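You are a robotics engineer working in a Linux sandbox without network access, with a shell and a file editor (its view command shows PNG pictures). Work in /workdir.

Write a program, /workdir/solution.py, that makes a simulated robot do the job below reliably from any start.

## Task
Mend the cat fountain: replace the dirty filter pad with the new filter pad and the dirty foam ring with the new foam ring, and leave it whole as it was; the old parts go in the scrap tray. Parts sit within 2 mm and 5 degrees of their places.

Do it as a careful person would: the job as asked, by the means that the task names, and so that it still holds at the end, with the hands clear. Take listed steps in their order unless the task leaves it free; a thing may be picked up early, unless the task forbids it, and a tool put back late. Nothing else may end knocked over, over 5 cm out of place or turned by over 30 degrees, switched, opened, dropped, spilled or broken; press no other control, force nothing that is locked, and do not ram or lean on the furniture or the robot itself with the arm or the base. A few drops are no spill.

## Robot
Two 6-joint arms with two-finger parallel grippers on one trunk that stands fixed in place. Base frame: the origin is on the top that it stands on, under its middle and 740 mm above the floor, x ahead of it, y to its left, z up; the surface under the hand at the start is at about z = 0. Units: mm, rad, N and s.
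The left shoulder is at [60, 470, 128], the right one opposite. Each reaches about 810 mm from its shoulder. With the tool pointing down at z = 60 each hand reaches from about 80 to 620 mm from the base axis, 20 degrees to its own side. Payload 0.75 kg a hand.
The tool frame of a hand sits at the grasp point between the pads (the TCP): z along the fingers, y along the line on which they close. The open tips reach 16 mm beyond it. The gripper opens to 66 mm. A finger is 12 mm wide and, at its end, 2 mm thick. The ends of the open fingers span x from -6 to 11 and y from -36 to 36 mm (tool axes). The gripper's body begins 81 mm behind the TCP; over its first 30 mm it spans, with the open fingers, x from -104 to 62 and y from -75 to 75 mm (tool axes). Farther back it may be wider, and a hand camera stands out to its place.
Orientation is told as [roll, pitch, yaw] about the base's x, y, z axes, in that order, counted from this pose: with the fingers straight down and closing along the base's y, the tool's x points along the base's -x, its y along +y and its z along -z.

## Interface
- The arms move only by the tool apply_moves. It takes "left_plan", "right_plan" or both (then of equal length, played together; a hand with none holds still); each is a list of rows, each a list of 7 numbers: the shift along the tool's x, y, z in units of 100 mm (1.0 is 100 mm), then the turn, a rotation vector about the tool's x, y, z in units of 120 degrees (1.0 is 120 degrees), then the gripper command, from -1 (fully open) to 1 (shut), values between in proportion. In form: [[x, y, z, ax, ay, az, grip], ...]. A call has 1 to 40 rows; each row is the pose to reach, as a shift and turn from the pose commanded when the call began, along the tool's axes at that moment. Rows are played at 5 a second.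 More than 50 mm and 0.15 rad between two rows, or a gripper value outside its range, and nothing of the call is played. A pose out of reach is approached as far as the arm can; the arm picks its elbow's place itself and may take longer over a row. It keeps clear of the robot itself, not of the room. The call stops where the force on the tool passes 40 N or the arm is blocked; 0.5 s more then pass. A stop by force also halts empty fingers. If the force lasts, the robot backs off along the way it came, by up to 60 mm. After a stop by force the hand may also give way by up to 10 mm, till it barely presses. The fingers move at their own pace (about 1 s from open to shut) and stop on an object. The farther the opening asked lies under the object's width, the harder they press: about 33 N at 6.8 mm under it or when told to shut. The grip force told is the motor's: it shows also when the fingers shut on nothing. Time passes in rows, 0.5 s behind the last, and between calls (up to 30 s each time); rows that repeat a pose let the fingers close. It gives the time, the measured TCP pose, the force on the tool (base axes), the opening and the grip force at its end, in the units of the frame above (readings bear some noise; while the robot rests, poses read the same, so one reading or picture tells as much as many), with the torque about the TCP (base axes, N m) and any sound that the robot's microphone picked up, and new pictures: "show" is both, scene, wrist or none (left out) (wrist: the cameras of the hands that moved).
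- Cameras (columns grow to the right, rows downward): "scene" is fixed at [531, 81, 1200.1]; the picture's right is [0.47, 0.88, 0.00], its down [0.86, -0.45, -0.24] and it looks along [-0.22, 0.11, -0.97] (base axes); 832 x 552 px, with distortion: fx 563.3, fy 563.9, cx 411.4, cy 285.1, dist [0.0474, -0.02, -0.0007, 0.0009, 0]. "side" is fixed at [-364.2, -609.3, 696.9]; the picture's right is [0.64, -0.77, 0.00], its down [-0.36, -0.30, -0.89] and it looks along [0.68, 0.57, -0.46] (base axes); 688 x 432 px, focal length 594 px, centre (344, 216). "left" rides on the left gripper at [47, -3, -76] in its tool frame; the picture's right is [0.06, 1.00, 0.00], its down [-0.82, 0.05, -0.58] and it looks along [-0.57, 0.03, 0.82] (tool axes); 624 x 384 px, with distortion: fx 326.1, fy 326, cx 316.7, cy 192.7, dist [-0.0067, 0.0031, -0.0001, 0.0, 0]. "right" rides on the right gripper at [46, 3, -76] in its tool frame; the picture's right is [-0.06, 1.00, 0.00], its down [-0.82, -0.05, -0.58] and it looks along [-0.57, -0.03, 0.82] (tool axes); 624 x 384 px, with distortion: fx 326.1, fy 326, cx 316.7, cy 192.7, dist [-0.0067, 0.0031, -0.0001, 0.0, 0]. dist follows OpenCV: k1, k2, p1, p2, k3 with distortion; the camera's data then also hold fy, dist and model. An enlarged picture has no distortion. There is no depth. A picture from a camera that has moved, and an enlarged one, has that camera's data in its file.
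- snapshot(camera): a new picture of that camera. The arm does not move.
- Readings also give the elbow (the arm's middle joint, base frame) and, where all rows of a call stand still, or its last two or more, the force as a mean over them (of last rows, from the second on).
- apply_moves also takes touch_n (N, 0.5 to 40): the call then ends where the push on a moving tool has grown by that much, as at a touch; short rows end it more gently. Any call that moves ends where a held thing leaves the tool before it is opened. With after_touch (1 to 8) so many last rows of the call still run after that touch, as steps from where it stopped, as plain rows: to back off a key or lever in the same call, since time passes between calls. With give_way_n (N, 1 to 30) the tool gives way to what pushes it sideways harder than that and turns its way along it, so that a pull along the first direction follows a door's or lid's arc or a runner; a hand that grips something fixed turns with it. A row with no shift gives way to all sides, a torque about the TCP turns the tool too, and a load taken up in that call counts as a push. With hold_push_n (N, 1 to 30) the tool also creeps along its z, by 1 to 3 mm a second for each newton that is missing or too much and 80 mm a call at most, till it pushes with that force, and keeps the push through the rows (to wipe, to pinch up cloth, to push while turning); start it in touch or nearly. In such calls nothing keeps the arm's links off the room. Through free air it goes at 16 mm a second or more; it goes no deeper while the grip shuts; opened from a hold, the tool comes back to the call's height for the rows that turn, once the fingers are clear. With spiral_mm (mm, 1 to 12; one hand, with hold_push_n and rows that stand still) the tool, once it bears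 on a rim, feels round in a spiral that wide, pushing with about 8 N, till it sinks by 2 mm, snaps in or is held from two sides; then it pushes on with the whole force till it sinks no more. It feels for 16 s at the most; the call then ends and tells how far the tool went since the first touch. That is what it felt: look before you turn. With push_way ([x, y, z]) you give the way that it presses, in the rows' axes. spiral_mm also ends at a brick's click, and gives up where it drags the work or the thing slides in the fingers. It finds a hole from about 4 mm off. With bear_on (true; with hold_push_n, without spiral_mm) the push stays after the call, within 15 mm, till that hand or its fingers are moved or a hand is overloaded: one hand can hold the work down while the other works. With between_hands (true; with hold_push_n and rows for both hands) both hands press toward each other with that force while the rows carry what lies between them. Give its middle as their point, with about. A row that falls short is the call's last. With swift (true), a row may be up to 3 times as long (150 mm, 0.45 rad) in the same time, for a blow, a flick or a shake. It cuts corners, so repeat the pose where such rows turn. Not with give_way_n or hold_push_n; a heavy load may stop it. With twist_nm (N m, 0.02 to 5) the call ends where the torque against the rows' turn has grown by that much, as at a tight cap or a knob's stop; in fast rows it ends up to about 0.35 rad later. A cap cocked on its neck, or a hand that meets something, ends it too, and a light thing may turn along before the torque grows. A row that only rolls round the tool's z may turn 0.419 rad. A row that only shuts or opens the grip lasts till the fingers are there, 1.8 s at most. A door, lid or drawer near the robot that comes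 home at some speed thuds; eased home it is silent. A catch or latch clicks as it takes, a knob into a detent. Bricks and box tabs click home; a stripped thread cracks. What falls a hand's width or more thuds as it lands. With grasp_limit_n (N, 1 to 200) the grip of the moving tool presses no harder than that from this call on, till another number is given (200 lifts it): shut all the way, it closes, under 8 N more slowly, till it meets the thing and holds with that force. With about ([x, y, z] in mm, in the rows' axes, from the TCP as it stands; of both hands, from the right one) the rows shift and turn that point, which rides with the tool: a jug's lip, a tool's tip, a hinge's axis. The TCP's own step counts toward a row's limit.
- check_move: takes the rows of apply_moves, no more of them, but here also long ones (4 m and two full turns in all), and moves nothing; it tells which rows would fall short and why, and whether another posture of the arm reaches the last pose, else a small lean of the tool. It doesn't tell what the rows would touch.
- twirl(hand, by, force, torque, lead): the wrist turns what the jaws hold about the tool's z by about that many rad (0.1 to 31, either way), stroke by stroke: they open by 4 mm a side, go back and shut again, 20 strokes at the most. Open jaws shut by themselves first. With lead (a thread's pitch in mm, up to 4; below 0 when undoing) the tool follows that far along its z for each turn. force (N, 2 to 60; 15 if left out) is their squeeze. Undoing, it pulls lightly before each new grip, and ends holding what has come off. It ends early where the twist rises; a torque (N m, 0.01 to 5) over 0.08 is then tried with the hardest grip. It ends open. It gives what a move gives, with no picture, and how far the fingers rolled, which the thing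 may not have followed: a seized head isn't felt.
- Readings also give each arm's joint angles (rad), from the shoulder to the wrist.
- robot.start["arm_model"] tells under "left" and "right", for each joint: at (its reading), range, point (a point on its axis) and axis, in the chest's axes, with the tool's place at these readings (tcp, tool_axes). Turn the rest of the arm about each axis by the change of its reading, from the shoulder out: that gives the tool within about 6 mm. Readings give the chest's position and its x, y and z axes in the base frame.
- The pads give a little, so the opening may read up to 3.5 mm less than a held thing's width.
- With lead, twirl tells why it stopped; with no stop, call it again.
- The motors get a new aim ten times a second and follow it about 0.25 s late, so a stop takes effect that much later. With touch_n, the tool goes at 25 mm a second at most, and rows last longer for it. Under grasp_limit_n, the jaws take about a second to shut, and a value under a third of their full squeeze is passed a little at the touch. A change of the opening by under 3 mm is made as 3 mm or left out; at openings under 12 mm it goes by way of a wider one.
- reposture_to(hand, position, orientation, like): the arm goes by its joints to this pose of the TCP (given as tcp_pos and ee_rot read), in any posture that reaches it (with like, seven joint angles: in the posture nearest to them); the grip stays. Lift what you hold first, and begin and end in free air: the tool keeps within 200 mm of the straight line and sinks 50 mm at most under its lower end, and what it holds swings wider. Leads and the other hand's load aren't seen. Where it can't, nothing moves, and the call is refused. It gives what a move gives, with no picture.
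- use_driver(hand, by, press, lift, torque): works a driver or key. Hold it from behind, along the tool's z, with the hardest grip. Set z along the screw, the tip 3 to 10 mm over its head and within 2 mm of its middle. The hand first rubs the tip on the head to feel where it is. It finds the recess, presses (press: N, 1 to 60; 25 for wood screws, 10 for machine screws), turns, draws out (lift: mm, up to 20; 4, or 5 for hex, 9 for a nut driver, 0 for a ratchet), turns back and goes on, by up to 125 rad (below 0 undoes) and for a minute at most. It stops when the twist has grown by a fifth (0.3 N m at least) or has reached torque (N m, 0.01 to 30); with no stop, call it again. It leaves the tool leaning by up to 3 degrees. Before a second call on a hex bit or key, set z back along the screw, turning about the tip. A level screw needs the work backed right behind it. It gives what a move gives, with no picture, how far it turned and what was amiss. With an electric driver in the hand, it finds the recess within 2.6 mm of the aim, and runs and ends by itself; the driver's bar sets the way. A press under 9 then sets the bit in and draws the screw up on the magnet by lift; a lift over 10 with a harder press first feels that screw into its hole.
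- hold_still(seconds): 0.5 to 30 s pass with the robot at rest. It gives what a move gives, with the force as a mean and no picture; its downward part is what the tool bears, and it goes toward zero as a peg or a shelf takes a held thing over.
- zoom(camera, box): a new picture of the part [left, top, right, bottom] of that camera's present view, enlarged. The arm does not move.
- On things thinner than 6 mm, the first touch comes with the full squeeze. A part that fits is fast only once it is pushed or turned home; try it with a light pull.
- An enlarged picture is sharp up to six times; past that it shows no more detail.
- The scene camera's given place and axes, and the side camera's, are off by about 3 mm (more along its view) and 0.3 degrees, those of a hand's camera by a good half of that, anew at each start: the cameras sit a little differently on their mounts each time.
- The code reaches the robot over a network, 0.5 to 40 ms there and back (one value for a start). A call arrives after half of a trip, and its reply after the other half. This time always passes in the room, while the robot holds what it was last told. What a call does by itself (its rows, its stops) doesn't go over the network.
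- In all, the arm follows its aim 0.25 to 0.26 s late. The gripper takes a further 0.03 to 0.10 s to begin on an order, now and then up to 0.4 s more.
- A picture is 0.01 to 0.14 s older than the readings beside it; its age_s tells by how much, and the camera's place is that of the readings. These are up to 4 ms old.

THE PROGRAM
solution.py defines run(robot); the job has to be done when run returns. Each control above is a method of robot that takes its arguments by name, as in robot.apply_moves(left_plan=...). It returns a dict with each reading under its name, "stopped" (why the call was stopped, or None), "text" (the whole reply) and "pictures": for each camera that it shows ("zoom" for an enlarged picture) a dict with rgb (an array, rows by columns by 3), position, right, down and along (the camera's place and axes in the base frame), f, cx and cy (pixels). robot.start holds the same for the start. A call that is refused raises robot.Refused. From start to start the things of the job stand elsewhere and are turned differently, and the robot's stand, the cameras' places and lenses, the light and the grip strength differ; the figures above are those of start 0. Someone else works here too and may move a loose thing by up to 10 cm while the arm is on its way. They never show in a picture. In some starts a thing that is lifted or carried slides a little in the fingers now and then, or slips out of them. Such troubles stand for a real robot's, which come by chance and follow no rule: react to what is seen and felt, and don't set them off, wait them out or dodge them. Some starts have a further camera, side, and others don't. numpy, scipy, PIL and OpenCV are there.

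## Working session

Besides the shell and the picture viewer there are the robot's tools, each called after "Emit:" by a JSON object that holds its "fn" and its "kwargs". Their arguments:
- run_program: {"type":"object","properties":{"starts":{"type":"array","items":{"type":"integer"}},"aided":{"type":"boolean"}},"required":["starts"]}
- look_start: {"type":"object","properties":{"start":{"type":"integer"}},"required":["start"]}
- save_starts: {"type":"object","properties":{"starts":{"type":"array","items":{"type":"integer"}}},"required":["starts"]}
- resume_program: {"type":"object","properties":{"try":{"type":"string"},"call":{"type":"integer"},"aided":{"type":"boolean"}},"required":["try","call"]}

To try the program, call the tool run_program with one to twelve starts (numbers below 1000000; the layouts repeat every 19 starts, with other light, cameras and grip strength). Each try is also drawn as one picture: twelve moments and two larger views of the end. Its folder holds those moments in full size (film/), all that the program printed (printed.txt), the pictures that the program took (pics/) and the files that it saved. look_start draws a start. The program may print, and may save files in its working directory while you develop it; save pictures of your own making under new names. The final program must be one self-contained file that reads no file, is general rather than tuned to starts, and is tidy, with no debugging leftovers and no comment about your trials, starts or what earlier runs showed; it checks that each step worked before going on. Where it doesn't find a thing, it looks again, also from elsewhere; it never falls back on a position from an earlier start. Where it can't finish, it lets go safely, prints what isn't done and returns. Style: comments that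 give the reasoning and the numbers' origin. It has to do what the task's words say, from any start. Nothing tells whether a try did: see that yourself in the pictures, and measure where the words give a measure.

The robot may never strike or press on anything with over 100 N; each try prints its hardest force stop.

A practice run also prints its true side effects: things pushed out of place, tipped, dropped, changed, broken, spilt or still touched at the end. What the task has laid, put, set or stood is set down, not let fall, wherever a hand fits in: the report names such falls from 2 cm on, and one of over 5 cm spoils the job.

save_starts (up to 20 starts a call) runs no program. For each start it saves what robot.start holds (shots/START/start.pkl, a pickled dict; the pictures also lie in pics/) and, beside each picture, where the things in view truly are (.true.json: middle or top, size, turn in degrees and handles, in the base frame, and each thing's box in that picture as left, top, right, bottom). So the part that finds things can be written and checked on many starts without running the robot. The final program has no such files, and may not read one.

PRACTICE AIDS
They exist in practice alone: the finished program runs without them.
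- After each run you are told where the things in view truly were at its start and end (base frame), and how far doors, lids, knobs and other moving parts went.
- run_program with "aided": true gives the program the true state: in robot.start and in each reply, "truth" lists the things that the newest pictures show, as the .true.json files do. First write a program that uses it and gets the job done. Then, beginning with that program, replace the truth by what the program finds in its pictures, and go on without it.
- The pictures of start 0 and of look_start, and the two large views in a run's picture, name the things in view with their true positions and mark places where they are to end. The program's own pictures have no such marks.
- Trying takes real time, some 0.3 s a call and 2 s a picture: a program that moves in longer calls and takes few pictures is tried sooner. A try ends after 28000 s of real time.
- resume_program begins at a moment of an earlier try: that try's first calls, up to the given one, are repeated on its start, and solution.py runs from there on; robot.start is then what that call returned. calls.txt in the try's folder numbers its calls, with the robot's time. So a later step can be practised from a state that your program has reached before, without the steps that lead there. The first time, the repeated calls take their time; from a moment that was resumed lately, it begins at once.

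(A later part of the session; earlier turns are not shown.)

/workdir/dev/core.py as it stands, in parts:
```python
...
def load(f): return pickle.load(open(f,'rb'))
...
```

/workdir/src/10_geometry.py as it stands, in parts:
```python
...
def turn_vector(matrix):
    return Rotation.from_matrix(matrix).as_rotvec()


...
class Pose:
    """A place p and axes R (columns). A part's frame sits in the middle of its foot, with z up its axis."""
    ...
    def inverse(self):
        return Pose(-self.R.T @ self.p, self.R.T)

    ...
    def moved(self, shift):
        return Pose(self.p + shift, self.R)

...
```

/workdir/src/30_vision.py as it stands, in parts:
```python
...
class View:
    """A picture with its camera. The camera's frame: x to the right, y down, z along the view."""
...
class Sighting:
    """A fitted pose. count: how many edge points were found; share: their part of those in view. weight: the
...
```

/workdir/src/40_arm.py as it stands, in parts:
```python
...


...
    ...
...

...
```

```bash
class Model:
    """What is looked for: a rigid group of (shape, pose in the group), and the (shape, pose) that may hide it."""

    def __init__(self, bodies, others=()):
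        self.bodies, self.others = list(bodies), list(others)
        self.period = max(shape.period or 0 for shape, _ in self.bodies)
        self.middle = float(np.mean([place.p[2] + shape.height / 2 for shape, place in self.bodies]))

    def visible_edges(self, view, pose):
        edges = []
        for shape, place in self.bodies:
            points, tangents = shape.edges((pose * place).inverse().carry(view.camera.p))
            edges.append((place.carry(points), tangents @ place.R.T))
        points, tangents = joined(edges)
        keep = view.shows(view.project(pose.carry(points)))
        for shape, place in [(shape, pose * place) for shape, place in self.bodies] + self.others:
            back = place.inverse()
            keep[keep] = ~shape.hides(back.carry(pose.carry(points[keep])), back.carry(view.camera.p))
        return points[keep], tangents[keep]


def pixels_and_normals(view, pose, points, tangents):
    pixels = view.project(pose.carry(points))
    along = view.project(pose.carry(points + 0.1 * tangents)) - pixels
    along /= np.linalg.norm(along, axis=-1, keepdims=True) + 1e-9
    return pixels, np.stack([along[..., 1], -along[..., 0]], -1)


def edge_score(view, pixels, normals):
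    """How well the picture's edges lie along each set of pixels (the last but one axis), 0 to 1."""
    kind = np.round(np.arctan2(normals[..., 1], normals[..., 0]) / (math.pi / 8)).astype(int) % 8
    column = np.clip(np.round(pixels[..., 0]), 0, view.width - 1).astype(int)
    row = np.clip(np.round(pixels[..., 1]), 0, view.height - 1).astype(int)
    return view.edge_maps()[kind, row, column].mean(-1)


def edge_candidates(view, pixels, normals, reach):
    """Along each normal: the offsets of the picture's edges and their strengths (0 where there is none)."""
    steps = np.arange(-reach - 1, reach + 1.01, 0.5)
    line = pixels[:, None] + steps[None, :, None] * normals[:, None]
    profile = view.sample(view.tone, line)
    slope = np.linalg.norm(profile[:, 2:] - profile[:, :-2], axis=2)
    before, middle, after = slope[:, :-2], slope[:, 1:-1], slope[:, 2:]
    offsets = steps[2:-2] + 0.25 * np.clip((before - after) / (before - 2 * middle + after - 1e-6), -1, 1)
    peak = (middle > before) & (middle >= after) & (middle > EDGE_FLOOR) & view.shows(line[:, 2:-2], 1)
    return offsets, np.where(peak, middle, 0)


def spread(across, height, tilt, yaw=10):
    """How far off a guess may be: standard deviations in mm and degrees."""
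    return np.array([across, across, height, tilt * DEG, tilt * DEG, yaw * DEG])


def fit(view, model, guess, doubt, blur=4.0):
    """Pulls the model's edges onto the picture's, from a guess that is up to blur pixels off."""
    pose, prior = guess, np.diag(1 / doubt ** 2)
    widths = [blur]
    while widths[-1] > 0.8:
        widths.append(max(widths[-1] * 0.6, 0.8))
    for width in widths + [0.8]:
        points, tangents = model.visible_edges(view, pose)
        if len(points) < 20:
            return Sighting(guess)
        start, normals = pixels_and_normals(view, pose, points, tangents)
        offsets, strengths = edge_candidates(view, start, normals, math.ceil(2.5 * width) + 1)
        rows = np.arange(len(points))
        for _ in range(4):
            world = pose.carry(points)
            pixels = view.project(world)
            gaps = offsets - ((pixels - start) * normals).sum(1)[:, None]
            best = (np.sqrt(strengths) * np.exp(-0.5 * (gaps / width) ** 2)).argmax(1)
            gap, strength = gaps[rows, best], strengths[rows, best]
            # The errors of neighbouring points go together, so each counts as if it were 2 pixels wide.
            trust = strength / (strength + 2 * EDGE_FLOOR) / (1 + (gap / width) ** 2) ** 2 / 2 ** 2
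            slide = np.column_stack([((view.project(world + 0.01 * axis) - pixels) * normals).sum(1) / 0.01
                                     for axis in np.eye(3)])
            jacobian = np.hstack([slide, np.cross(world - pose.p, slide)])
            weight = (jacobian.T * trust) @ jacobian
            away = np.r_[pose.p - guess.p, turn_vector(pose.R @ guess.R.T)]
            step = np.linalg.solve(weight + prior, (jacobian.T * trust) @ gap - prior @ away)
            pose = Pose(pose.p + step[:3], turn(step[3:]) @ pose.R)
    found = (strength > 0) & (np.abs(gap) < 0.9)
    return Sighting(pose, float(found.mean()), int(found.sum()), weight)


def best_spin(view, model, pose):
    """The turn about the model's own axis at which its marks lie best on the picture's edges."""
    points, tangents = model.visible_edges(view, pose)
    if not model.period or len(points) < 20:
        return pose
    poses = [pose.spun(angle) for angle in np.linspace(-0.5, 0.5, 31) * model.period]
    return max(poses, key=lambda spun: edge_score(view, *pixels_and_normals(view, spun, points, tangents)))


def slid(view, model, pose, reach, keep):
    """Slides the model's image by up to reach mm. Gives the best few (score, ray to its middle)."""
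    points, tangents = model.visible_edges(view, pose)
    if len(points) < 20:
        return []
    thin = max(1, len(points) // 150)
    pixels, normals = pixels_and_normals(view, pose, points[::thin], tangents[::thin])
    middle = pose.at(model.middle)
    span = reach * view.scale(middle)
    line = np.linspace(-span, span, 2 * int(np.clip(span / 1.5, 1, 40)) + 1)
    shifts = np.stack(np.meshgrid(line, line), -1)
    scores = edge_score(view, pixels + shifts[:, :, None], normals).astype(np.float32)
    scores *= min(1, len(points) / 60)                  # a few points fit anywhere
    peaks = scores >= cv2.dilate(scores, np.ones((5, 5), np.uint8))
    best = sorted(zip(scores[peaks].tolist(), shifts[peaks].tolist()), reverse=True)[:keep]
    return [(score, view.ray(view.project(middle) + shift)) for score, shift in best]


def search(view, model, guess, doubt, reach, depths=(0,), spins=1, tries=3):
    """Looks within reach mm of the guess, at these depths along the view and so many turns about its axis."""
    toward = guess.at(model.middle) - view.camera.p
    distance, toward = norm(toward), toward / norm(toward)
    found = []
    for depth, spin in itertools.product(depths, np.arange(spins if model.period else 1) / spins):
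        pose = guess.moved(depth * toward).spun(wrap(spin, 1) * model.period)
        for score, ray in slid(view, model, pose, reach, tries):
            found.append((score, pose, ray, distance + depth))
    best = Sighting(guess)
    for _, pose, ray, distance in sorted(found, key=lambda item: -item[0])[:tries]:
        starts = [pose.moved((ray - toward) * distance)]
        if doubt[3] > 3 * DEG:                          # the image may as well be off because the camera is askew
            swing = turn_between(toward, ray)
            starts.append(Pose(view.camera.p + swing @ (pose.p - view.camera.p), swing @ pose.R))
        for start in starts:
            best = max(best, fit(view, model, start, doubt), key=lambda seen: seen.merit)
    if best.count and model.period:
        again = fit(view, model, best_spin(view, model, best.pose), doubt, blur=2.5)
        best = max(best, again, key=lambda seen: seen.merit)
    return best
E
cat > src/35_parts.py <<'E'


# ---------------------------------------------------------------- the things of the job
# All sizes are in mm and were measured by fitting these shapes to pictures from many sides.

TUBE_TOP = 138.0        # everything is threaded on the pump's riser tube, whose top is chamfered

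BOWL = Shape([(0, 0), (84.7, 0), (84.7, 79), (83.7, 79.7), (80.7, 79.7), (79.7, 79), (79.5, 64), (74, 64), (70, 6),
              (15, 6), (15, 41.7), (6, 41.7), (6, 134), (4.3, TUBE_TOP), (0, TUBE_TOP)],
             [(83.7, 78.7, 1.3), (80.7, 78.7, -1.3), (73.9, 64), (6, 41.7), (4.3, TUBE_TOP)], [(6, 41.7, 134)])
RING = Shape([(16.3, 0), (25.5, 0), (25.5, 26), (16.3, 26)],
             [(25.5, 0), (25.5, 26), (16.3, 26), (16.3, 0)], [(25.5, 0, 26)])
CAGE = Shape([(27, 0), (29.8, 0), (29.8, 37.2), (12, 37.2), (12, 50.6), (7, 50.6), (7, 35), (27, 35)],
             [(29.8, 0), (29.8, 37.2), (12, 37.2), (12, 50.6), (7, 50.6)], [(29.8, 0, 37.2), (12, 37.2, 50.6)])
DOME = Shape([(78, 0), (78, 6), (85, 6), (85, 8), (20, 30.5), (14, 30.5), (14, 48), (7, 48), (7, 28)],
             [(85, 8), (20, 30.5), (14, 48), (7, 48)], [(14, 30.5, 48)])


def holder_shape():
    """White on white shows badly, so the three rings of holes in its floor do much of the work."""
    rim, along = circle(2, 3, 6)
    holes = [repeated((rim + [radius, 0, 0], along), count) for radius, count in ((28, 12), (44.3, 24), (60.7, 24))]
    return Shape([(7, 0), (77.4, 0), (77.4, 9.2), (74.3, 9.2), (74.3, 3), (13.5, 3), (13.5, 32.3), (12, 34), (7, 34)],
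                 [(77.4, 0), (77.4, 9.2), (74.3, 9.2), (13.5, 32.3), (7, 34)], [(13.5, 3, 32.3)],
                 joined(holes), 30 * DEG)


def pad_shape(spoke, rim):
    """Half a spoke's width and the rim's inner radius as they show: against white, their flanks add to them."""
    sides = joined([segment((24, y, 7.5), (63, y, 7.5), 10) for y in (spoke, -spoke)])
    return Shape([(14.3, 0), (69, 0), (69, 7.5), (rim, 7.5), (rim, 7), (20.9, 7), (20.9, 20.5), (14.3, 20.5)],
                 [(69, 0), (69, 7.5), (rim, 7.5), (20.9, 7), (20.9, 20.5), (14.3, 20.5)], (),
                 repeated(sides, 6), 60 * DEG)


def flower_shape():
    """Six petals of radius 13, 14 from the axis; the notches between them lie on the y axis."""
    points, tangents = circle(13, 27, 36)
    free = points[:, 0] > 13 * math.cos(60 * DEG)
    return Shape([(0, 0), (11.5, 0), (11.5, 18), (23, 21), (23, 27), (9, 27), (9, 29.7), (0, 33)],
                 [(9, 29.7), (9, 27), (11.5, 0)], [(11.5, 0, 18)],
                 repeated((points[free] + [14, 0, 0], tangents[free]), 6), 60 * DEG)


TRAY_SIZE = np.array([250.0, 170.0])
TRAY_RIM, TRAY_FLOOR = 30.0, 4.0
TRAY = Shape(marks=repeated(joined([segment((-100, 85, TRAY_RIM), (100, 85, TRAY_RIM), 50),
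                                    segment((125, -60, TRAY_RIM), (125, 60, TRAY_RIM), 30)]), 2))

_labels = itertools.count()


class Thing:
    """pose: where it was last seen. label: names that stay in one place, for the arms' calibration."""

    def __init__(self, name, shape):
        self.name, self.shape = name, shape
        self.pose, self.label = None, None
        self.touched()

    def touched(self):
        self.label = next(_labels)


class Part(Thing):
    """seat: the height of its foot in the fountain. pinch, width: the height at which it is gripped and its width
    there. gates: heights of its foot at which it enters a close fit on the way down. patch: (radius, height) of a
    surface that tells by its colour whether it is a dirty one. lean, force: of the hand that grips it."""

    def __init__(self, name, shape, seat, pinch, width, gates=(), patch=None, dirty=False, lean=0.0, force=15):
        super().__init__(name, shape)
        self.seat, self.pinch, self.width, self.gates = seat, pinch, width, gates
        self.patch, self.dirty, self.lean, self.force = patch, dirty, lean, force
        self.home_yaw = None        # its turn in the fountain at the start

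    def looks_right(self, view, pose):
        """Old and new parts differ in colour alone. (R - B) / (R + B) is about 0.35 on the brown ones, and under
        0.1 on white or blue in any light."""
        if self.patch is None:
            return True
        pixels = view.project(pose.carry(circle(*self.patch, 40)[0]))
        pixels = pixels[view.shows(pixels)]
        if len(pixels) < 5:
            return True
        red, _, blue = view.sample(view.rgb, pixels).astype(float).T
        return (np.median((red - blue) / (red + blue + 1)) > 0.2) == self.dirty


def ring_part(name, dirty):
    # The tube stands 95 mm above the ring and would hit the body of an upright hand, 81 mm behind the TCP. Leaning
    # by 20 degrees lets it pass on the far side, while the camera still clears the bowl's rim. Foam is held gently.
    return Part(name, RING, 17, 18, 51, (TUBE_TOP, 42), (21, 26), dirty, lean=20 * DEG, force=6)


def pad_part(name, dirty):
    shape = pad_shape(1.25, 66) if dirty else pad_shape(1.7, 65.4)
    return Part(name, shape, 67.5, 17.5, 42, (TUBE_TOP, 98), (45, 7), dirty)
E
cat > src/40_arm.py <<'E'


# ---------------------------------------------------------------- the arms
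# Link sizes and ranges are those of robot.start["arm_model"], written as one chain that serves both arms:
# base about z, shoulder and elbow about y, wrist about x, y and x.

UPPER_ARM = np.array([59.55, 0.0, 300.0])
FOREARM, WRIST = 300.0, 199.7
WRIST_TO_TOOL = np.array([[0.0, 0, 1], [0, 1, 0], [-1, 0, 0]])
LOWEST = np.array([-2.95, -1.75, -1.2, -2.9, 0.15, -2.9])       # the ranges, less a margin; the elbow never quite
HIGHEST = np.array([2.95, 1.17, 1.48, 2.9, 2.14, 2.9])          # straightens, and the wrist stays bent
FULL_OPENING = 66.0
PINCH = np.array([2.5, 0.0, 8.0])       # the middle of the fingertips' flat faces, in the tool's frame

# A finger, with y counted from its gripping face: corners of its hull, and three edges near its tip.
FINGER_HULL = np.array([(-3, -0.3, 16.5), (8.5, -0.3, 16.5), (8.5, 4.5, 16.5), (-3, 4.5, 16.5), (-28, 3, -58),
                        (-28, 24, -58), (19, 3, -33), (19, 24, -33), (31, 8, -46), (31, 45, -46), (31, 8, -62),
                        (31, 45, -62)])
FINGER_EDGES = [((-2, 0.2, 15), (-14, 3.4, -20), 20), ((-1, 0.15, 16), (7, 0.15, 16), 6),
                ((7.85, 4.5, 15.3), (15.15, 18, -19), 20)]


def on_both_fingers(points, opening):
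    points = np.array(points, float) + [0, opening / 2, 0]
    return points, points * [1, -1, 1]


def chain(q):
    """The tool's place (from the shoulder) and axes at the angles q; q may be an array of postures."""
    upper = turn_z(q[..., 0]) @ turn_y(q[..., 1])
    fore = upper @ turn_y(q[..., 2])
    hand = fore @ turn_x(q[..., 3]) @ turn_y(q[..., 4]) @ turn_x(q[..., 5])
    return upper @ UPPER_ARM + FOREARM * fore[..., 0] + WRIST * hand[..., 0], hand @ WRIST_TO_TOOL


def unchain(pose):
    """The angles that put the tool at this pose (from the shoulder), elbow up. Too far a pose gives a straight arm."""
    wrist = pose.at(-WRIST)
    upper, span = norm(UPPER_ARM), norm(wrist)
    lift = math.atan2(wrist[2], math.hypot(wrist[0], wrist[1]))
    at_shoulder = math.acos(np.clip((upper ** 2 + span ** 2 - FOREARM ** 2) / (2 * upper * span), -1, 1))
    at_wrist = math.acos(np.clip((FOREARM ** 2 + span ** 2 - upper ** 2) / (2 * FOREARM * span), -1, 1))
    base, fore = math.atan2(wrist[1], wrist[0]), at_wrist - lift
    shoulder = math.atan2(UPPER_ARM[2], UPPER_ARM[0]) - lift - at_shoulder
    rest = (turn_z(base) @ turn_y(fore)).T @ pose.R @ WRIST_TO_TOOL.T
    return np.array([base, shoulder, fore - shoulder, math.atan2(rest[1, 0], -rest[2, 0]),
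                     math.acos(np.clip(rest[0, 0], -1, 1)), math.atan2(rest[0, 1], rest[0, 2])])


def hand_axes(yaw, lean=0.0):
    """The fingers point down, and by lean toward yaw; the camera is then on the near side."""
    return turn_z(yaw) @ turn_y(-lean) @ TOOL_DOWN


class Calibration:
    """The hand truly lies several degrees from where it is read. Errors in the joints' zeros and in the seats of the
    base and the tool explain that to about 0.3 mm. They are solved from all that the hand's camera has seen: each
    thing stands upright at a known height, and stays in one place as long as it bears the same label."""

    DOUBT = np.r_[np.array([2, 1, 1, 4, 4, 3]) * DEG, 6, 6, 4, 0.6 * DEG, 0.6 * DEG, 3, 3, 4, [0.4 * DEG] * 3]
    NOISE = np.diag(spread(0.15, 0.3, 0.1)[:5] ** 2)    # what the model leaves unexplained in any sighting
    MISFIT = 30         # a true sighting adds about 5 to the sum of squares

    def __init__(self, shoulder):
        self.shoulder = shoulder
        self.errors = np.zeros(len(self.DOUBT))
        self.records = []       # (joints, the thing's pose in the tool's frame, whitening, label, height)
        self.anchors = {}       # label: where the scene camera saw it; that ties the arm's frame to the scene's
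        self.places = {}        # label: solved place
        self.cost = 0.0

    def frames(self, errors):
        return (Pose(self.shoulder + errors[6:9], turn([errors[9], errors[10], 0])),
                Pose(errors[11:14], turn(errors[14:])))

    def tool(self, q):
        base, seat = self.frames(self.errors)
        return base * Pose(*chain(q + self.errors[:6])) * seat

    def joints(self, tool):
        base, seat = self.frames(self.errors)
        return unchain(base.inverse() * tool * seat.inverse()) - self.errors[:6]

    def add(self, q, seen, label, height):
        """Takes the sighting in, unless it contradicts the earlier ones. Tells whether it did."""
        doubt = np.linalg.inv(seen.weight + np.diag(1 / spread(100, 100, 50, 50) ** 2))[:5, :5] + self.NOISE
        record = (q, self.tool(q).inverse() * seen.pose, np.linalg.cholesky(np.linalg.inv(doubt)).T, label, height)
        errors, places, cost = self.solve(self.records + [record], {label: seen.pose.p[:2], **self.places})
        if cost > self.cost + self.MISFIT:
            return False
        self.records.append(record)
        self.errors, self.places, self.cost = errors, places, cost
        return True

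    def solve(self, records, places):
        q, poses, whitening, labels, heights = zip(*records)
        q, whitening = np.array(q), np.array(whitening)
        names = list(places)
        which = np.array([names.index(label) for label in labels])
        anchored = [i for i, name in enumerate(names) if name in self.anchors]
        anchors = np.array([self.anchors[names[i]] for i in anchored]).reshape(-1, 2)
        feet, axes = np.array([pose.p for pose in poses]), np.array([pose.R[:, 2] for pose in poses])
        count = len(self.DOUBT)

        def misfits(unknowns):
            errors, spots = unknowns[:count] * self.DOUBT, unknowns[count:].reshape(-1, 2)
            base, seat = self.frames(errors)
            p, R = chain(q + errors[:6])
            foot = base.carry(p + np.einsum("nij,nj->ni", R, seat.carry(feet)))
            axis = np.einsum("nij,nj->ni", R, axes @ seat.R.T) @ base.R.T
            off = np.column_stack([foot[:, :2] - spots[which], foot[:, 2] - heights, -axis[:, 1], axis[:, 0]])
            # The scene camera is good to 4 mm. Its pull levels off, as the thing may have been moved since.
            pull = (spots[anchored] - anchors) / 4
            pull /= np.sqrt(1 + (pull ** 2).sum(1, keepdims=True) / 12)
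            return np.concatenate([np.einsum("nij,nj->ni", whitening, off).ravel(), unknowns[:count], pull.ravel()])

        unknowns = np.r_[self.errors / self.DOUBT, np.ravel(list(places.values()))]
        for _ in range(6):
            now = misfits(unknowns)
            slopes = np.column_stack([(misfits(unknowns + 1e-4 * unit) - now) / 1e-4
                                      for unit in np.eye(len(unknowns))])
            step = np.linalg.solve(slopes.T @ slopes + 1e-4 * np.eye(len(unknowns)), -slopes.T @ now)
            unknowns += step
            if np.abs(step).max() < 0.02:
                break
        spots = unknowns[count:].reshape(-1, 2)
        return unknowns[:count] * self.DOUBT, dict(zip(names, spots)), float((misfits(unknowns) ** 2).sum())


class Link:
    """The robot, with its latest readings."""

    def __init__(self, robot):
        self.robot, self.readings = robot, robot.start

    def call(self, control, **arguments):
        reply = getattr(self.robot, control)(**arguments)
        if "left_tcp_pos" in reply:
            self.readings = reply
        return reply


def eased(length, stride):
    """Fractions of a way, one for each row: a brisk start and a slow arrival, since a joint that comes in fast
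    overshoots into its friction band."""
    marks, left = [], length
    while left > 0.3:
        left -= min(stride, 4 + 1.5 * (length - left), 0.7 + 0.4 * left)
        marks.append(1 - max(left, 0) / length)
    return marks[:-1] + [1.0]


class Arm:
    """Moves the true hand. Friction leaves each joint short of its command by an angle that depends on the way it
    turns, so each command leads by that angle, which is learnt from the moves through free air."""

    BAND = np.array([0.15, 0.9, 0.3, 0.1, 0.2, 0.12]) * DEG     # typical half widths of the friction bands
    SAG = np.array([0.0, -0.5, -0.3, 0.0, 0.0, 0.0]) * DEG      # and their typical middles
    STILL = np.array([0.02, 0.08, 0.04, 0.04, 0.04, 0.1]) * DEG     # not worth moving for: 0.5 mm at the most

    def __init__(self, link, side):
        self.link, self.side = link, side
        start = link.robot.start
        self.shoulder = np.round(np.add(start["chest position"], start["arm_model"][side]["point"][1]))
        self.calibration = Calibration(self.shoulder)
        self.lead = {1: self.SAG + self.BAND, -1: self.SAG - self.BAND}
        self.aim = self.joints()            # the posture that is commanded
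        self.opening, self.force_limit = FULL_OPENING, None
        self.held, self.grip = None, None   # the part in the fingers and its pose in the tool's frame
        self.given_mount = self.read_pose().inverse() * View(start["pictures"][side]).camera
        self.mount = self.given_mount       # the camera in the tool's frame

    def reading(self, name):
        return np.array(self.link.readings[f"{self.side}_{name}"], float)

    def read_pose(self):
        return Pose(self.reading("tcp_pos"), Rotation.from_euler("xyz", self.reading("ee_rot")).as_matrix() @ TOOL_DOWN)

    def joints(self):
        return unchain(self.read_pose().moved(-self.shoulder))

    def pose(self):
        return self.calibration.tool(self.joints())

    def bearing(self, point):
        return math.atan2(point[1] - self.shoulder[1], point[0] - self.shoulder[0])

    def reaches(self, pose):
        q = self.calibration.joints(pose)
        # With the wrist nearer than 110 mm to the base's axis, the hand comes too close to its own arm.
        return bool(np.all((q > LOWEST) & (q < HIGHEST))) and apart(pose.at(-WRIST), self.shoulder) > 110

    def take_command(self):
        """Rows count from the commanded pose, which is not reported. This makes it the pose that is read."""
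        self.aim = self.joints()
        self.link.call("reposture_to", hand=self.side, position=self.reading("tcp_pos").tolist(),
                       orientation=self.reading("ee_rot").tolist(), like=self.reading("joint angles").tolist())

    def play(self, commands, **options):
        """Sends postures as rows, in calls of 40. Gives the reason if the robot stopped."""
        for first in range(0, len(commands), 40):
            origin = Pose(*chain(self.aim)).inverse()
            rows = []
            for q in commands[first:first + 40]:
                step = origin * Pose(*chain(q))
                rows.append([*(step.p / 100).tolist(), *(turn_vector(step.R) / (120 * DEG)).tolist(),
                             1 - 2 * self.opening / FULL_OPENING])
            stopped = self.link.call("apply_moves", **{f"{self.side}_plan": rows}, **options)["stopped"]
            self.aim = self.joints() if stopped else q
            if stopped:
                return stopped
        return None

    def follow(self, poses, free=True):
        """Leads the hand through these poses, one a row. free: it will touch nothing on the way."""
        farthest = self.joints()
        lead = np.clip(self.aim - farthest, self.lead[-1], self.lead[1])
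        way, commands = np.zeros(6), []
        for pose in poses:
            q = self.calibration.joints(pose)
            gone = q - farthest
            moving = (np.abs(gone) > self.STILL) | (gone * way > 0)
            way[moving], farthest[moving] = np.sign(gone[moving]), q[moving]
            lead = np.select([way > 0, way < 0], [self.lead[1], self.lead[-1]], lead)
            commands.append(q + lead)
        stopped = self.play(commands + commands[-1:])
        if stopped:
            raise Setback(f"the {self.side} arm was stopped: {stopped}")
        if free:
            self.learn(way, q - self.joints())

    def learn(self, way, short):
        """Part of a miss is laid to the band's width and part to its middle, which the other way shares."""
        short = np.clip(short, -self.BAND - 0.2 * DEG, self.BAND + 0.2 * DEG)
        for sign in (1, -1):
            self.lead[sign] = self.lead[sign] + np.select([way == sign, way == -sign], [0.7, 0.3]) * short
        middle = (self.lead[1] + self.lead[-1]) / 2
        half = np.clip((self.lead[1] - self.lead[-1]) / 2, 0.2 * self.BAND, 2.5 * self.BAND)
        self.lead = {1: middle + half, -1: middle - half}

    def line(self, goal, stride=20.0, free=True):
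        """Straight to the goal, at up to stride mm a row; a radian of turn counts as 250 mm."""
        start = self.pose()
        swing = turn_vector(goal.R @ start.R.T)
        length = max(norm(goal.p - start.p), 250 * norm(swing))
        self.follow([Pose(start.p + t * (goal.p - start.p), turn(t * swing) @ start.R)
                     for t in eased(length, stride)], free)

    def settle(self, goal, point=PINCH, across=0.6, height=1.5):
        """Corrects until this point of the tool's frame is that near to where the goal has it."""
        for _ in range(4):
            off = self.pose().carry(point) - goal.carry(point)
            if norm(off[:2]) < across and abs(off[2]) < height:
                return
            self.line(goal)

    def set_fingers(self, opening, force=None):
        """Gives the opening that the fingers come to."""
        self.opening = float(np.clip(opening, 0, FULL_OPENING))
        options = {} if force in (None, self.force_limit) else {"grasp_limit_n": force}
        self.force_limit = force or self.force_limit
        self.play([self.aim] * 2, **options)
        return float(self.reading("width"))

    def look(self, masked=True):
        """A picture from the hand, with the camera where it truly is and the fingers masked out."""
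        view = View(self.link.call("snapshot", camera=self.side)["pictures"][self.side])
        view.joints = unchain((view.camera * self.given_mount.inverse()).moved(-self.shoulder))
        if masked:
            for hull in on_both_fingers(FINGER_HULL, self.reading("width")):
                local = self.mount.inverse().carry(hull)
                pixels = view.centre + view.focal * local[:, :2] / local[:, 2:]
                cv2.fillConvexPoly(view.hidden, cv2.convexHull(np.round(pixels).astype(np.int32)), 1)
            view.hidden = cv2.dilate(view.hidden, np.ones((5, 5), np.uint8))
        return self.placed(view)

    def placed(self, view):
        view.camera = self.calibration.tool(view.joints) * self.mount
        return view

    def find_fingers(self):
        """The camera sits up to 4 mm off on its mount. The open fingers in its picture tell how."""
        view = self.look(masked=False)
        view.camera = self.given_mount
        edges = [segment(a, b, count) for *ends, count in FINGER_EDGES for a, b in on_both_fingers(ends, FULL_OPENING)]
        seen = search(view, Model([(Shape(marks=joined(edges)), Pose())]), Pose(), spread(3, 3, 0.2, 0.2), 5,
                      depths=(-4, -2, 0, 2, 4))
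        if seen.share > 0.7:
            self.mount = seen.pose.inverse() * self.given_mount
E
cat > dev/core.py <<'E'
import pickle,glob,json,sys,time
from PIL import Image
for f in sorted(glob.glob('/workdir/src/*.py')): exec(compile(open(f).read(),f,'exec'))
np.set_printoptions(precision=2,suppress=True,linewidth=170)
def load(f): return pickle.load(open(f,'rb'))
def overlay(view,model,pose,k=1,img=None,crop=False):
    v=cv2.resize(view.rgb,None,fx=k,fy=k,interpolation=cv2.INTER_CUBIC) if img is None else img
    p,t=model.visible_edges(view,pose)
    if len(p)==0: return v
    px,n=pixels_and_normals(view,pose,p,t); o,s=edge_candidates(view,px,n,3)
    good=((s>0)&(abs(o)<0.9)).any(1)
    for q,g in zip(px,good): cv2.circle(v,tuple(int(round(x)) for x in (q+0.5)*k-0.5),0 if k<2 else 1,(0,255,0) if g else (255,0,0),-1)
    if crop:
        a=np.maximum(px.min(0)*k-20,0).astype(int); b=(px.max(0)*k+20).astype(int); v=v[a[1]:b[1],a[0]:b[0]]
    return v
def sheet(ims,out,cols=3,w=600,h=None):
    h=h or int(w*0.62); W=Image.new('RGB',(w*cols,h*((len(ims)+cols-1)//cols)))
    for k,i in enumerate(ims):
        i=Image.fromarray(i); s=min(w/i.width,h/i.height); W.paste(i.resize((max(1,int(i.width*s)),max(1,int(i.height*s))),Image.LANCZOS),(w*(k%cols),h*(k//cols)))
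    W.save(out)
def truths(s): return {t['name']:t for f in glob.glob(f'/workdir/shots/{s}/pics/*.true.json') for t in json.load(open(f))['things']}
E
cat > /tmp/a.py <<'E'
exec(open('dev/core.py').read())
rng=np.random.default_rng(0)
for i in range(1000):
    q=rng.uniform(LOWEST,HIGHEST); P=Pose(*chain(q))
    w=P.at(-WRIST)
    if w@heading(q[0])>20: assert abs(unchain(P)-q).max()<1e-6,(q,unchain(P))
print(np.array(eased(100,20))*100,np.array(eased(5,20))*5,eased(0.1,20))
class R:
    def __init__(s,st): s.start=st
    def snapshot(s,camera): return s.d
ims=[]
for f in('007_start1/flower_up','007_start1/dome_up','007_start1/pad_up','007_start1/v3_l'):
    r=R(load('shots/1/start.pkl')); L=Link(r); a=Arm(L,'left'); r.d={'pictures':r.start['pictures']}; a.find_fingers()
    d=load(f'runs/{f}.pkl'); r.d={**d['read'],'pictures':{'left':d}}; v=a.look(); im=v.rgb.copy(); im[v.hidden>0]+=np.uint8([50,0,0]); ims.append(im)
print(a.mount.p,a.given_mount.p,a.shoulder,np.degrees(v.joints-a.joints()))
sheet(ims,'/tmp/m.png',2,624,384)
E
python3 /tmp/a.py
```

```text
[  4.    14.    34.    54.    73.1   84.56  91.44  95.56  98.04  99.52 100.  ] [2.7  4.32 5.  ] [1.0]
[ 45.85  -4.28 -75.78] [ 46.18  -3.12 -76.89] [ 60. 470. 128.] [ 0.13  0.09 -0.16  0.    0.04  0.19]
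```

View /tmp/m.png

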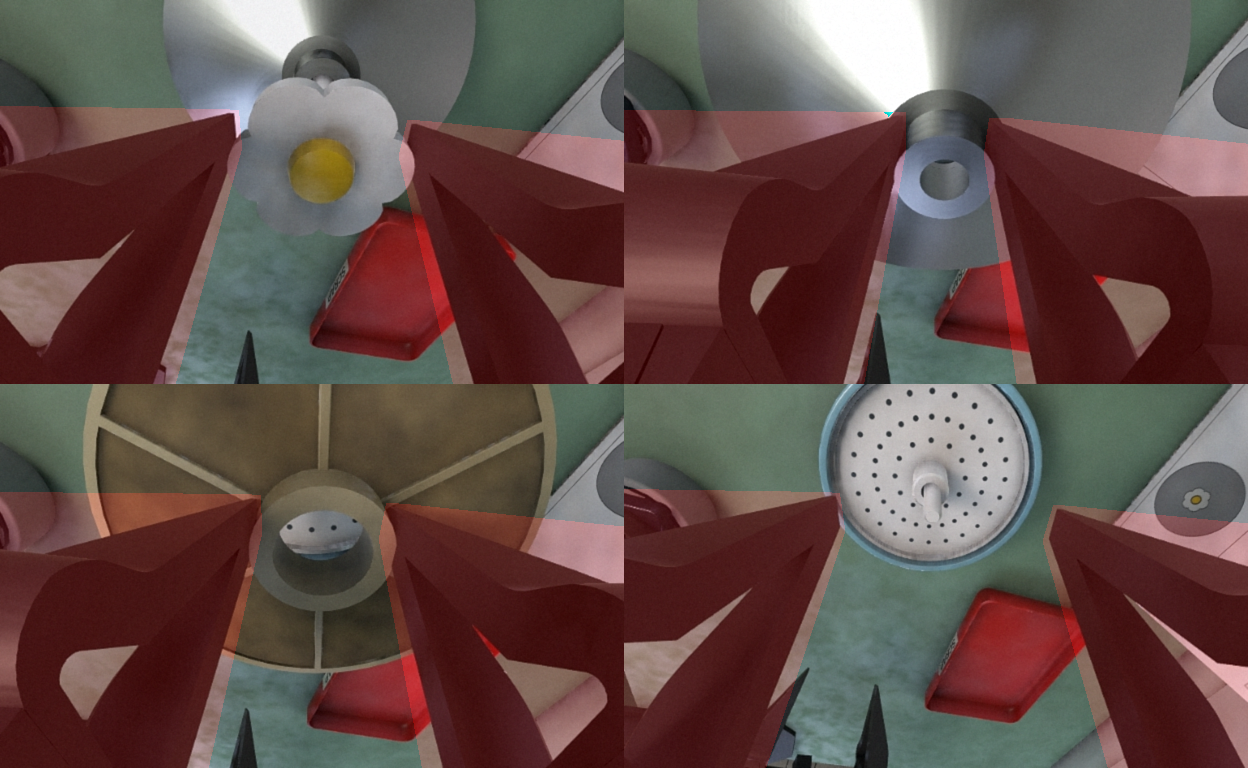

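```bash
cd /workdir && cat > /tmp/a.py <<'E'
exec(open('dev/core.py').read())
def rp(r,h='left'): return Pose(r[h+'_tcp_pos'],Rotation.from_euler('xyz',r[h+'_ee_rot']).as_matrix()@TOOL_DOWN)
def qr(r,h='left'):
    q=np.array(r[h+'_joint angles'])[[0,1,3,4,5,6]]; q[2]-=np.pi/2; q[[0,3,5]]*=-1; return q
for s in(1,8):
    st=load(f'shots/{s}/start.pkl'); m0=rp(st).inverse()*View(st['pictures']['left']).camera
    A=[];B=[];C=[]
    for f in sorted(glob.glob(f'runs/009_start{s}/c*.pkl')):
        d=load(f); cam=View(d).camera; m=rp(d['read']).inverse()*cam; A.append(np.r_[m.p,np.degrees(turn_vector(m.R@m0.R.T))])
        t=Pose(*chain(qr(d['read']))).moved([60,470,128]); m=t.inverse()*cam; B.append(np.r_[m.p,np.degrees(turn_vector(m.R@m0.R.T))])
        m=t.inverse()*rp(d['read']); C.append(np.r_[m.p,np.degrees(turn_vector(m.R))])
    print(m0.p)
    for X in(A,B,C): print(np.mean(X,0),np.std(X,0))
E
python3 /tmp/a.py; grep -c . runs/009_start8/calls.txt; python3 - <<'E'
import pickle
d=pickle.load(open('/workdir/shots/1/start.pkl','rb')); print(d['text'][:1500])
E
```

```text
[ 46.18  -3.12 -76.89]
[ 45.92  -2.81 -76.95   0.01  -0.01   0.  ] [0.28 0.41 0.17 0.05 0.04 0.04]
[ 45.88  -2.84 -76.85   0.02  -0.07  -0.05] [0.34 0.46 0.2  0.04 0.06 0.05]
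[-0.11  0.    0.06  0.01 -0.06 -0.05] [0.3  0.18 0.18 0.05 0.06 0.06]
[ 45.94  -2.9  -76.98]
[ 45.82  -2.67 -77.07  -0.01  -0.04  -0.05] [0.3  0.49 0.16 0.03 0.07 0.04]
[ 45.82  -2.74 -77.04  -0.03  -0.07  -0.09] [0.35 0.5  0.27 0.05 0.07 0.06]
[-0.04 -0.02 -0.   -0.01 -0.03 -0.04] [0.22 0.26 0.25 0.05 0.04 0.06]
101
time: 0.0
left_tcp_pos: [269.1, 321.0, 328.6]
left_ee_rot: [0.005, 0.005, 0.0]
left_force: [-0.2, 0.5, -0.4]
left_ft_torque: [0.01, 0.01, 0.0]
left_width: 66.1
left_gripper_force: 0.0
left_joint angles: [0.62, -0.281, 0.0, 1.529, 0.0, 1.902, 0.618]
left_elbow: [38.9, 485.0, 433.0]
right_tcp_pos: [300.5, -470.2, 326.3]
right_ee_rot: [-0.002, 0.007, 0.003]
right_force: [0.2, -0.5, -0.7]
right_ft_torque: [-0.01, -0.02, -0.03]
right_width: 66.1
right_gripper_force: 0.0
right_joint angles: [0.002, -0.335, 0.0, 1.583, -0.002, 1.902, -0.003]
right_elbow: [17.0, -470.1, 431.2]
chest position: [-0.1, -0.0, 128.0]
chest axes: [[1.0, 0.0, 0.0], [0.0, 1.0, 0.0], [0.0, 0.0, 1.0]]
```

```bash
cd /workdir && cat > /tmp/a.py <<'E'
exec(open('dev/core.py').read())
def rp(r,h='left'): return Pose(r[h+'_tcp_pos'],Rotation.from_euler('xyz',r[h+'_ee_rot']).as_matrix()@TOOL_DOWN)
def qr(r,h='left'):
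    q=np.array(r[h+'_joint angles'])[[0,1,3,4,5,6]]; q[2]-=np.pi/2; q[[0,3,5]]*=-1; return q
O=load('dev/sightings009.pkl'); S=np.array([60,470,128.])
for s in(1,2,8):
    oo=[o for o in O if o['s']==s and o['share']>.75]; m0=rp(oo[0]['read']).inverse()*Pose(*oo[0]['cam'])
    for mode in('cam','tcp','joints'):
        c=Calibration(S); t0=time.time(); rej=0; E=[]
        for o in oo:
            q={'cam':lambda:unchain((Pose(*o['cam'])*m0.inverse()).moved(-S)),'tcp':lambda:unchain(rp(o['read']).moved(-S)),'joints':lambda:qr(o['read'])}[mode]()
            cam=c.tool(q)*m0; B=np.kron(np.eye(2),cam.R); P=cam*Pose(*o['rel'])
            c.anchors[o['k']]=np.array(o['true'][0])
            E.append(np.r_[P.p[:2]-c.places.get(o['k'],o['true'][0]),P.p[2]-o['true'][1],P.tilt/DEG])
            rej+=not c.add(q,Sighting(P,1,1,B@o['W']@B.T),o['k'],o['true'][1])
        E=np.array(E); print(s,mode,round(c.cost),rej,round(time.time()-t0,2),'pred rms',np.sqrt((E[5:14]**2).mean(0)),[c.places[k]-c.anchors[k] for k in c.places])
        if mode=='cam' and s==8: print(E[[0,1,2,3,4,5,14,15,16,20,21]].T)
E
python3 /tmp/a.py
```

```text
1 cam 30 0 0.11 pred rms [0.16 0.13 0.14 0.06] [array([-0.14,  0.4 ]), array([ 0.32, -0.16]), array([ 0.32, -0.09])]
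1 tcp 35 0 0.11 pred rms [0.16 0.21 0.15 0.1 ] [array([-0.23,  0.42]), array([ 0.25, -0.15]), array([0.21, 0.05])]
1 joints 115 0 0.12 pred rms [0.49 0.32 0.28 0.13] [array([-0.3 ,  0.31]), array([ 0.37, -0.06]), array([0.25, 0.08])]
2 cam 31 0 0.1 pred rms [0.15 0.09 0.17 0.06] [array([-0.49,  0.63]), array([-0.43, -0.23]), array([-0.12,  0.04])]
2 tcp 38 0 0.11 pred rms [0.17 0.25 0.18 0.08] [array([-0.3 ,  0.53]), array([-0.42, -0.04]), array([-0.19, -0.28])]
2 joints 102 0 0.12 pred rms [0.52 0.56 0.32 0.18] [array([-0.58,  0.49]), array([-0.5 , -0.38]), array([-0.1,  0.1])]
8 cam 60 0 0.11 pred rms [0.32 0.25 0.21 0.09] [array([-0.08,  0.12]), array([-2.66, -0.53]), array([-0.16, -0.89])]
[[21.89  0.31 -1.12  0.06 -0.46 -0.32 -4.88 -0.42 -0.07 -0.16 -0.1 ]
 [-7.55  1.77  0.98 -0.41 -0.16 -0.14  1.89  1.06 -0.45 -0.22  0.74]
 [ 3.22 -0.43  0.11 -0.27 -0.8   0.33  2.11  0.99 -0.09 -0.7  -0.87]
 [ 6.24  0.18  0.19  0.17  0.29  0.09  0.42  0.51  0.42  0.37  0.4 ]]
8 tcp 66 0 0.11 pred rms [0.24 0.41 0.33 0.11] [array([-0.04,  0.07]), array([-2.42, -0.13]), array([-0.4 , -1.11])]
8 joints 134 0 0.12 pred rms [0.47 0.6  0.38 0.15] [array([-0.08,  0.17]), array([-2.86, -0.52]), array([-0.18, -0.72])]
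```

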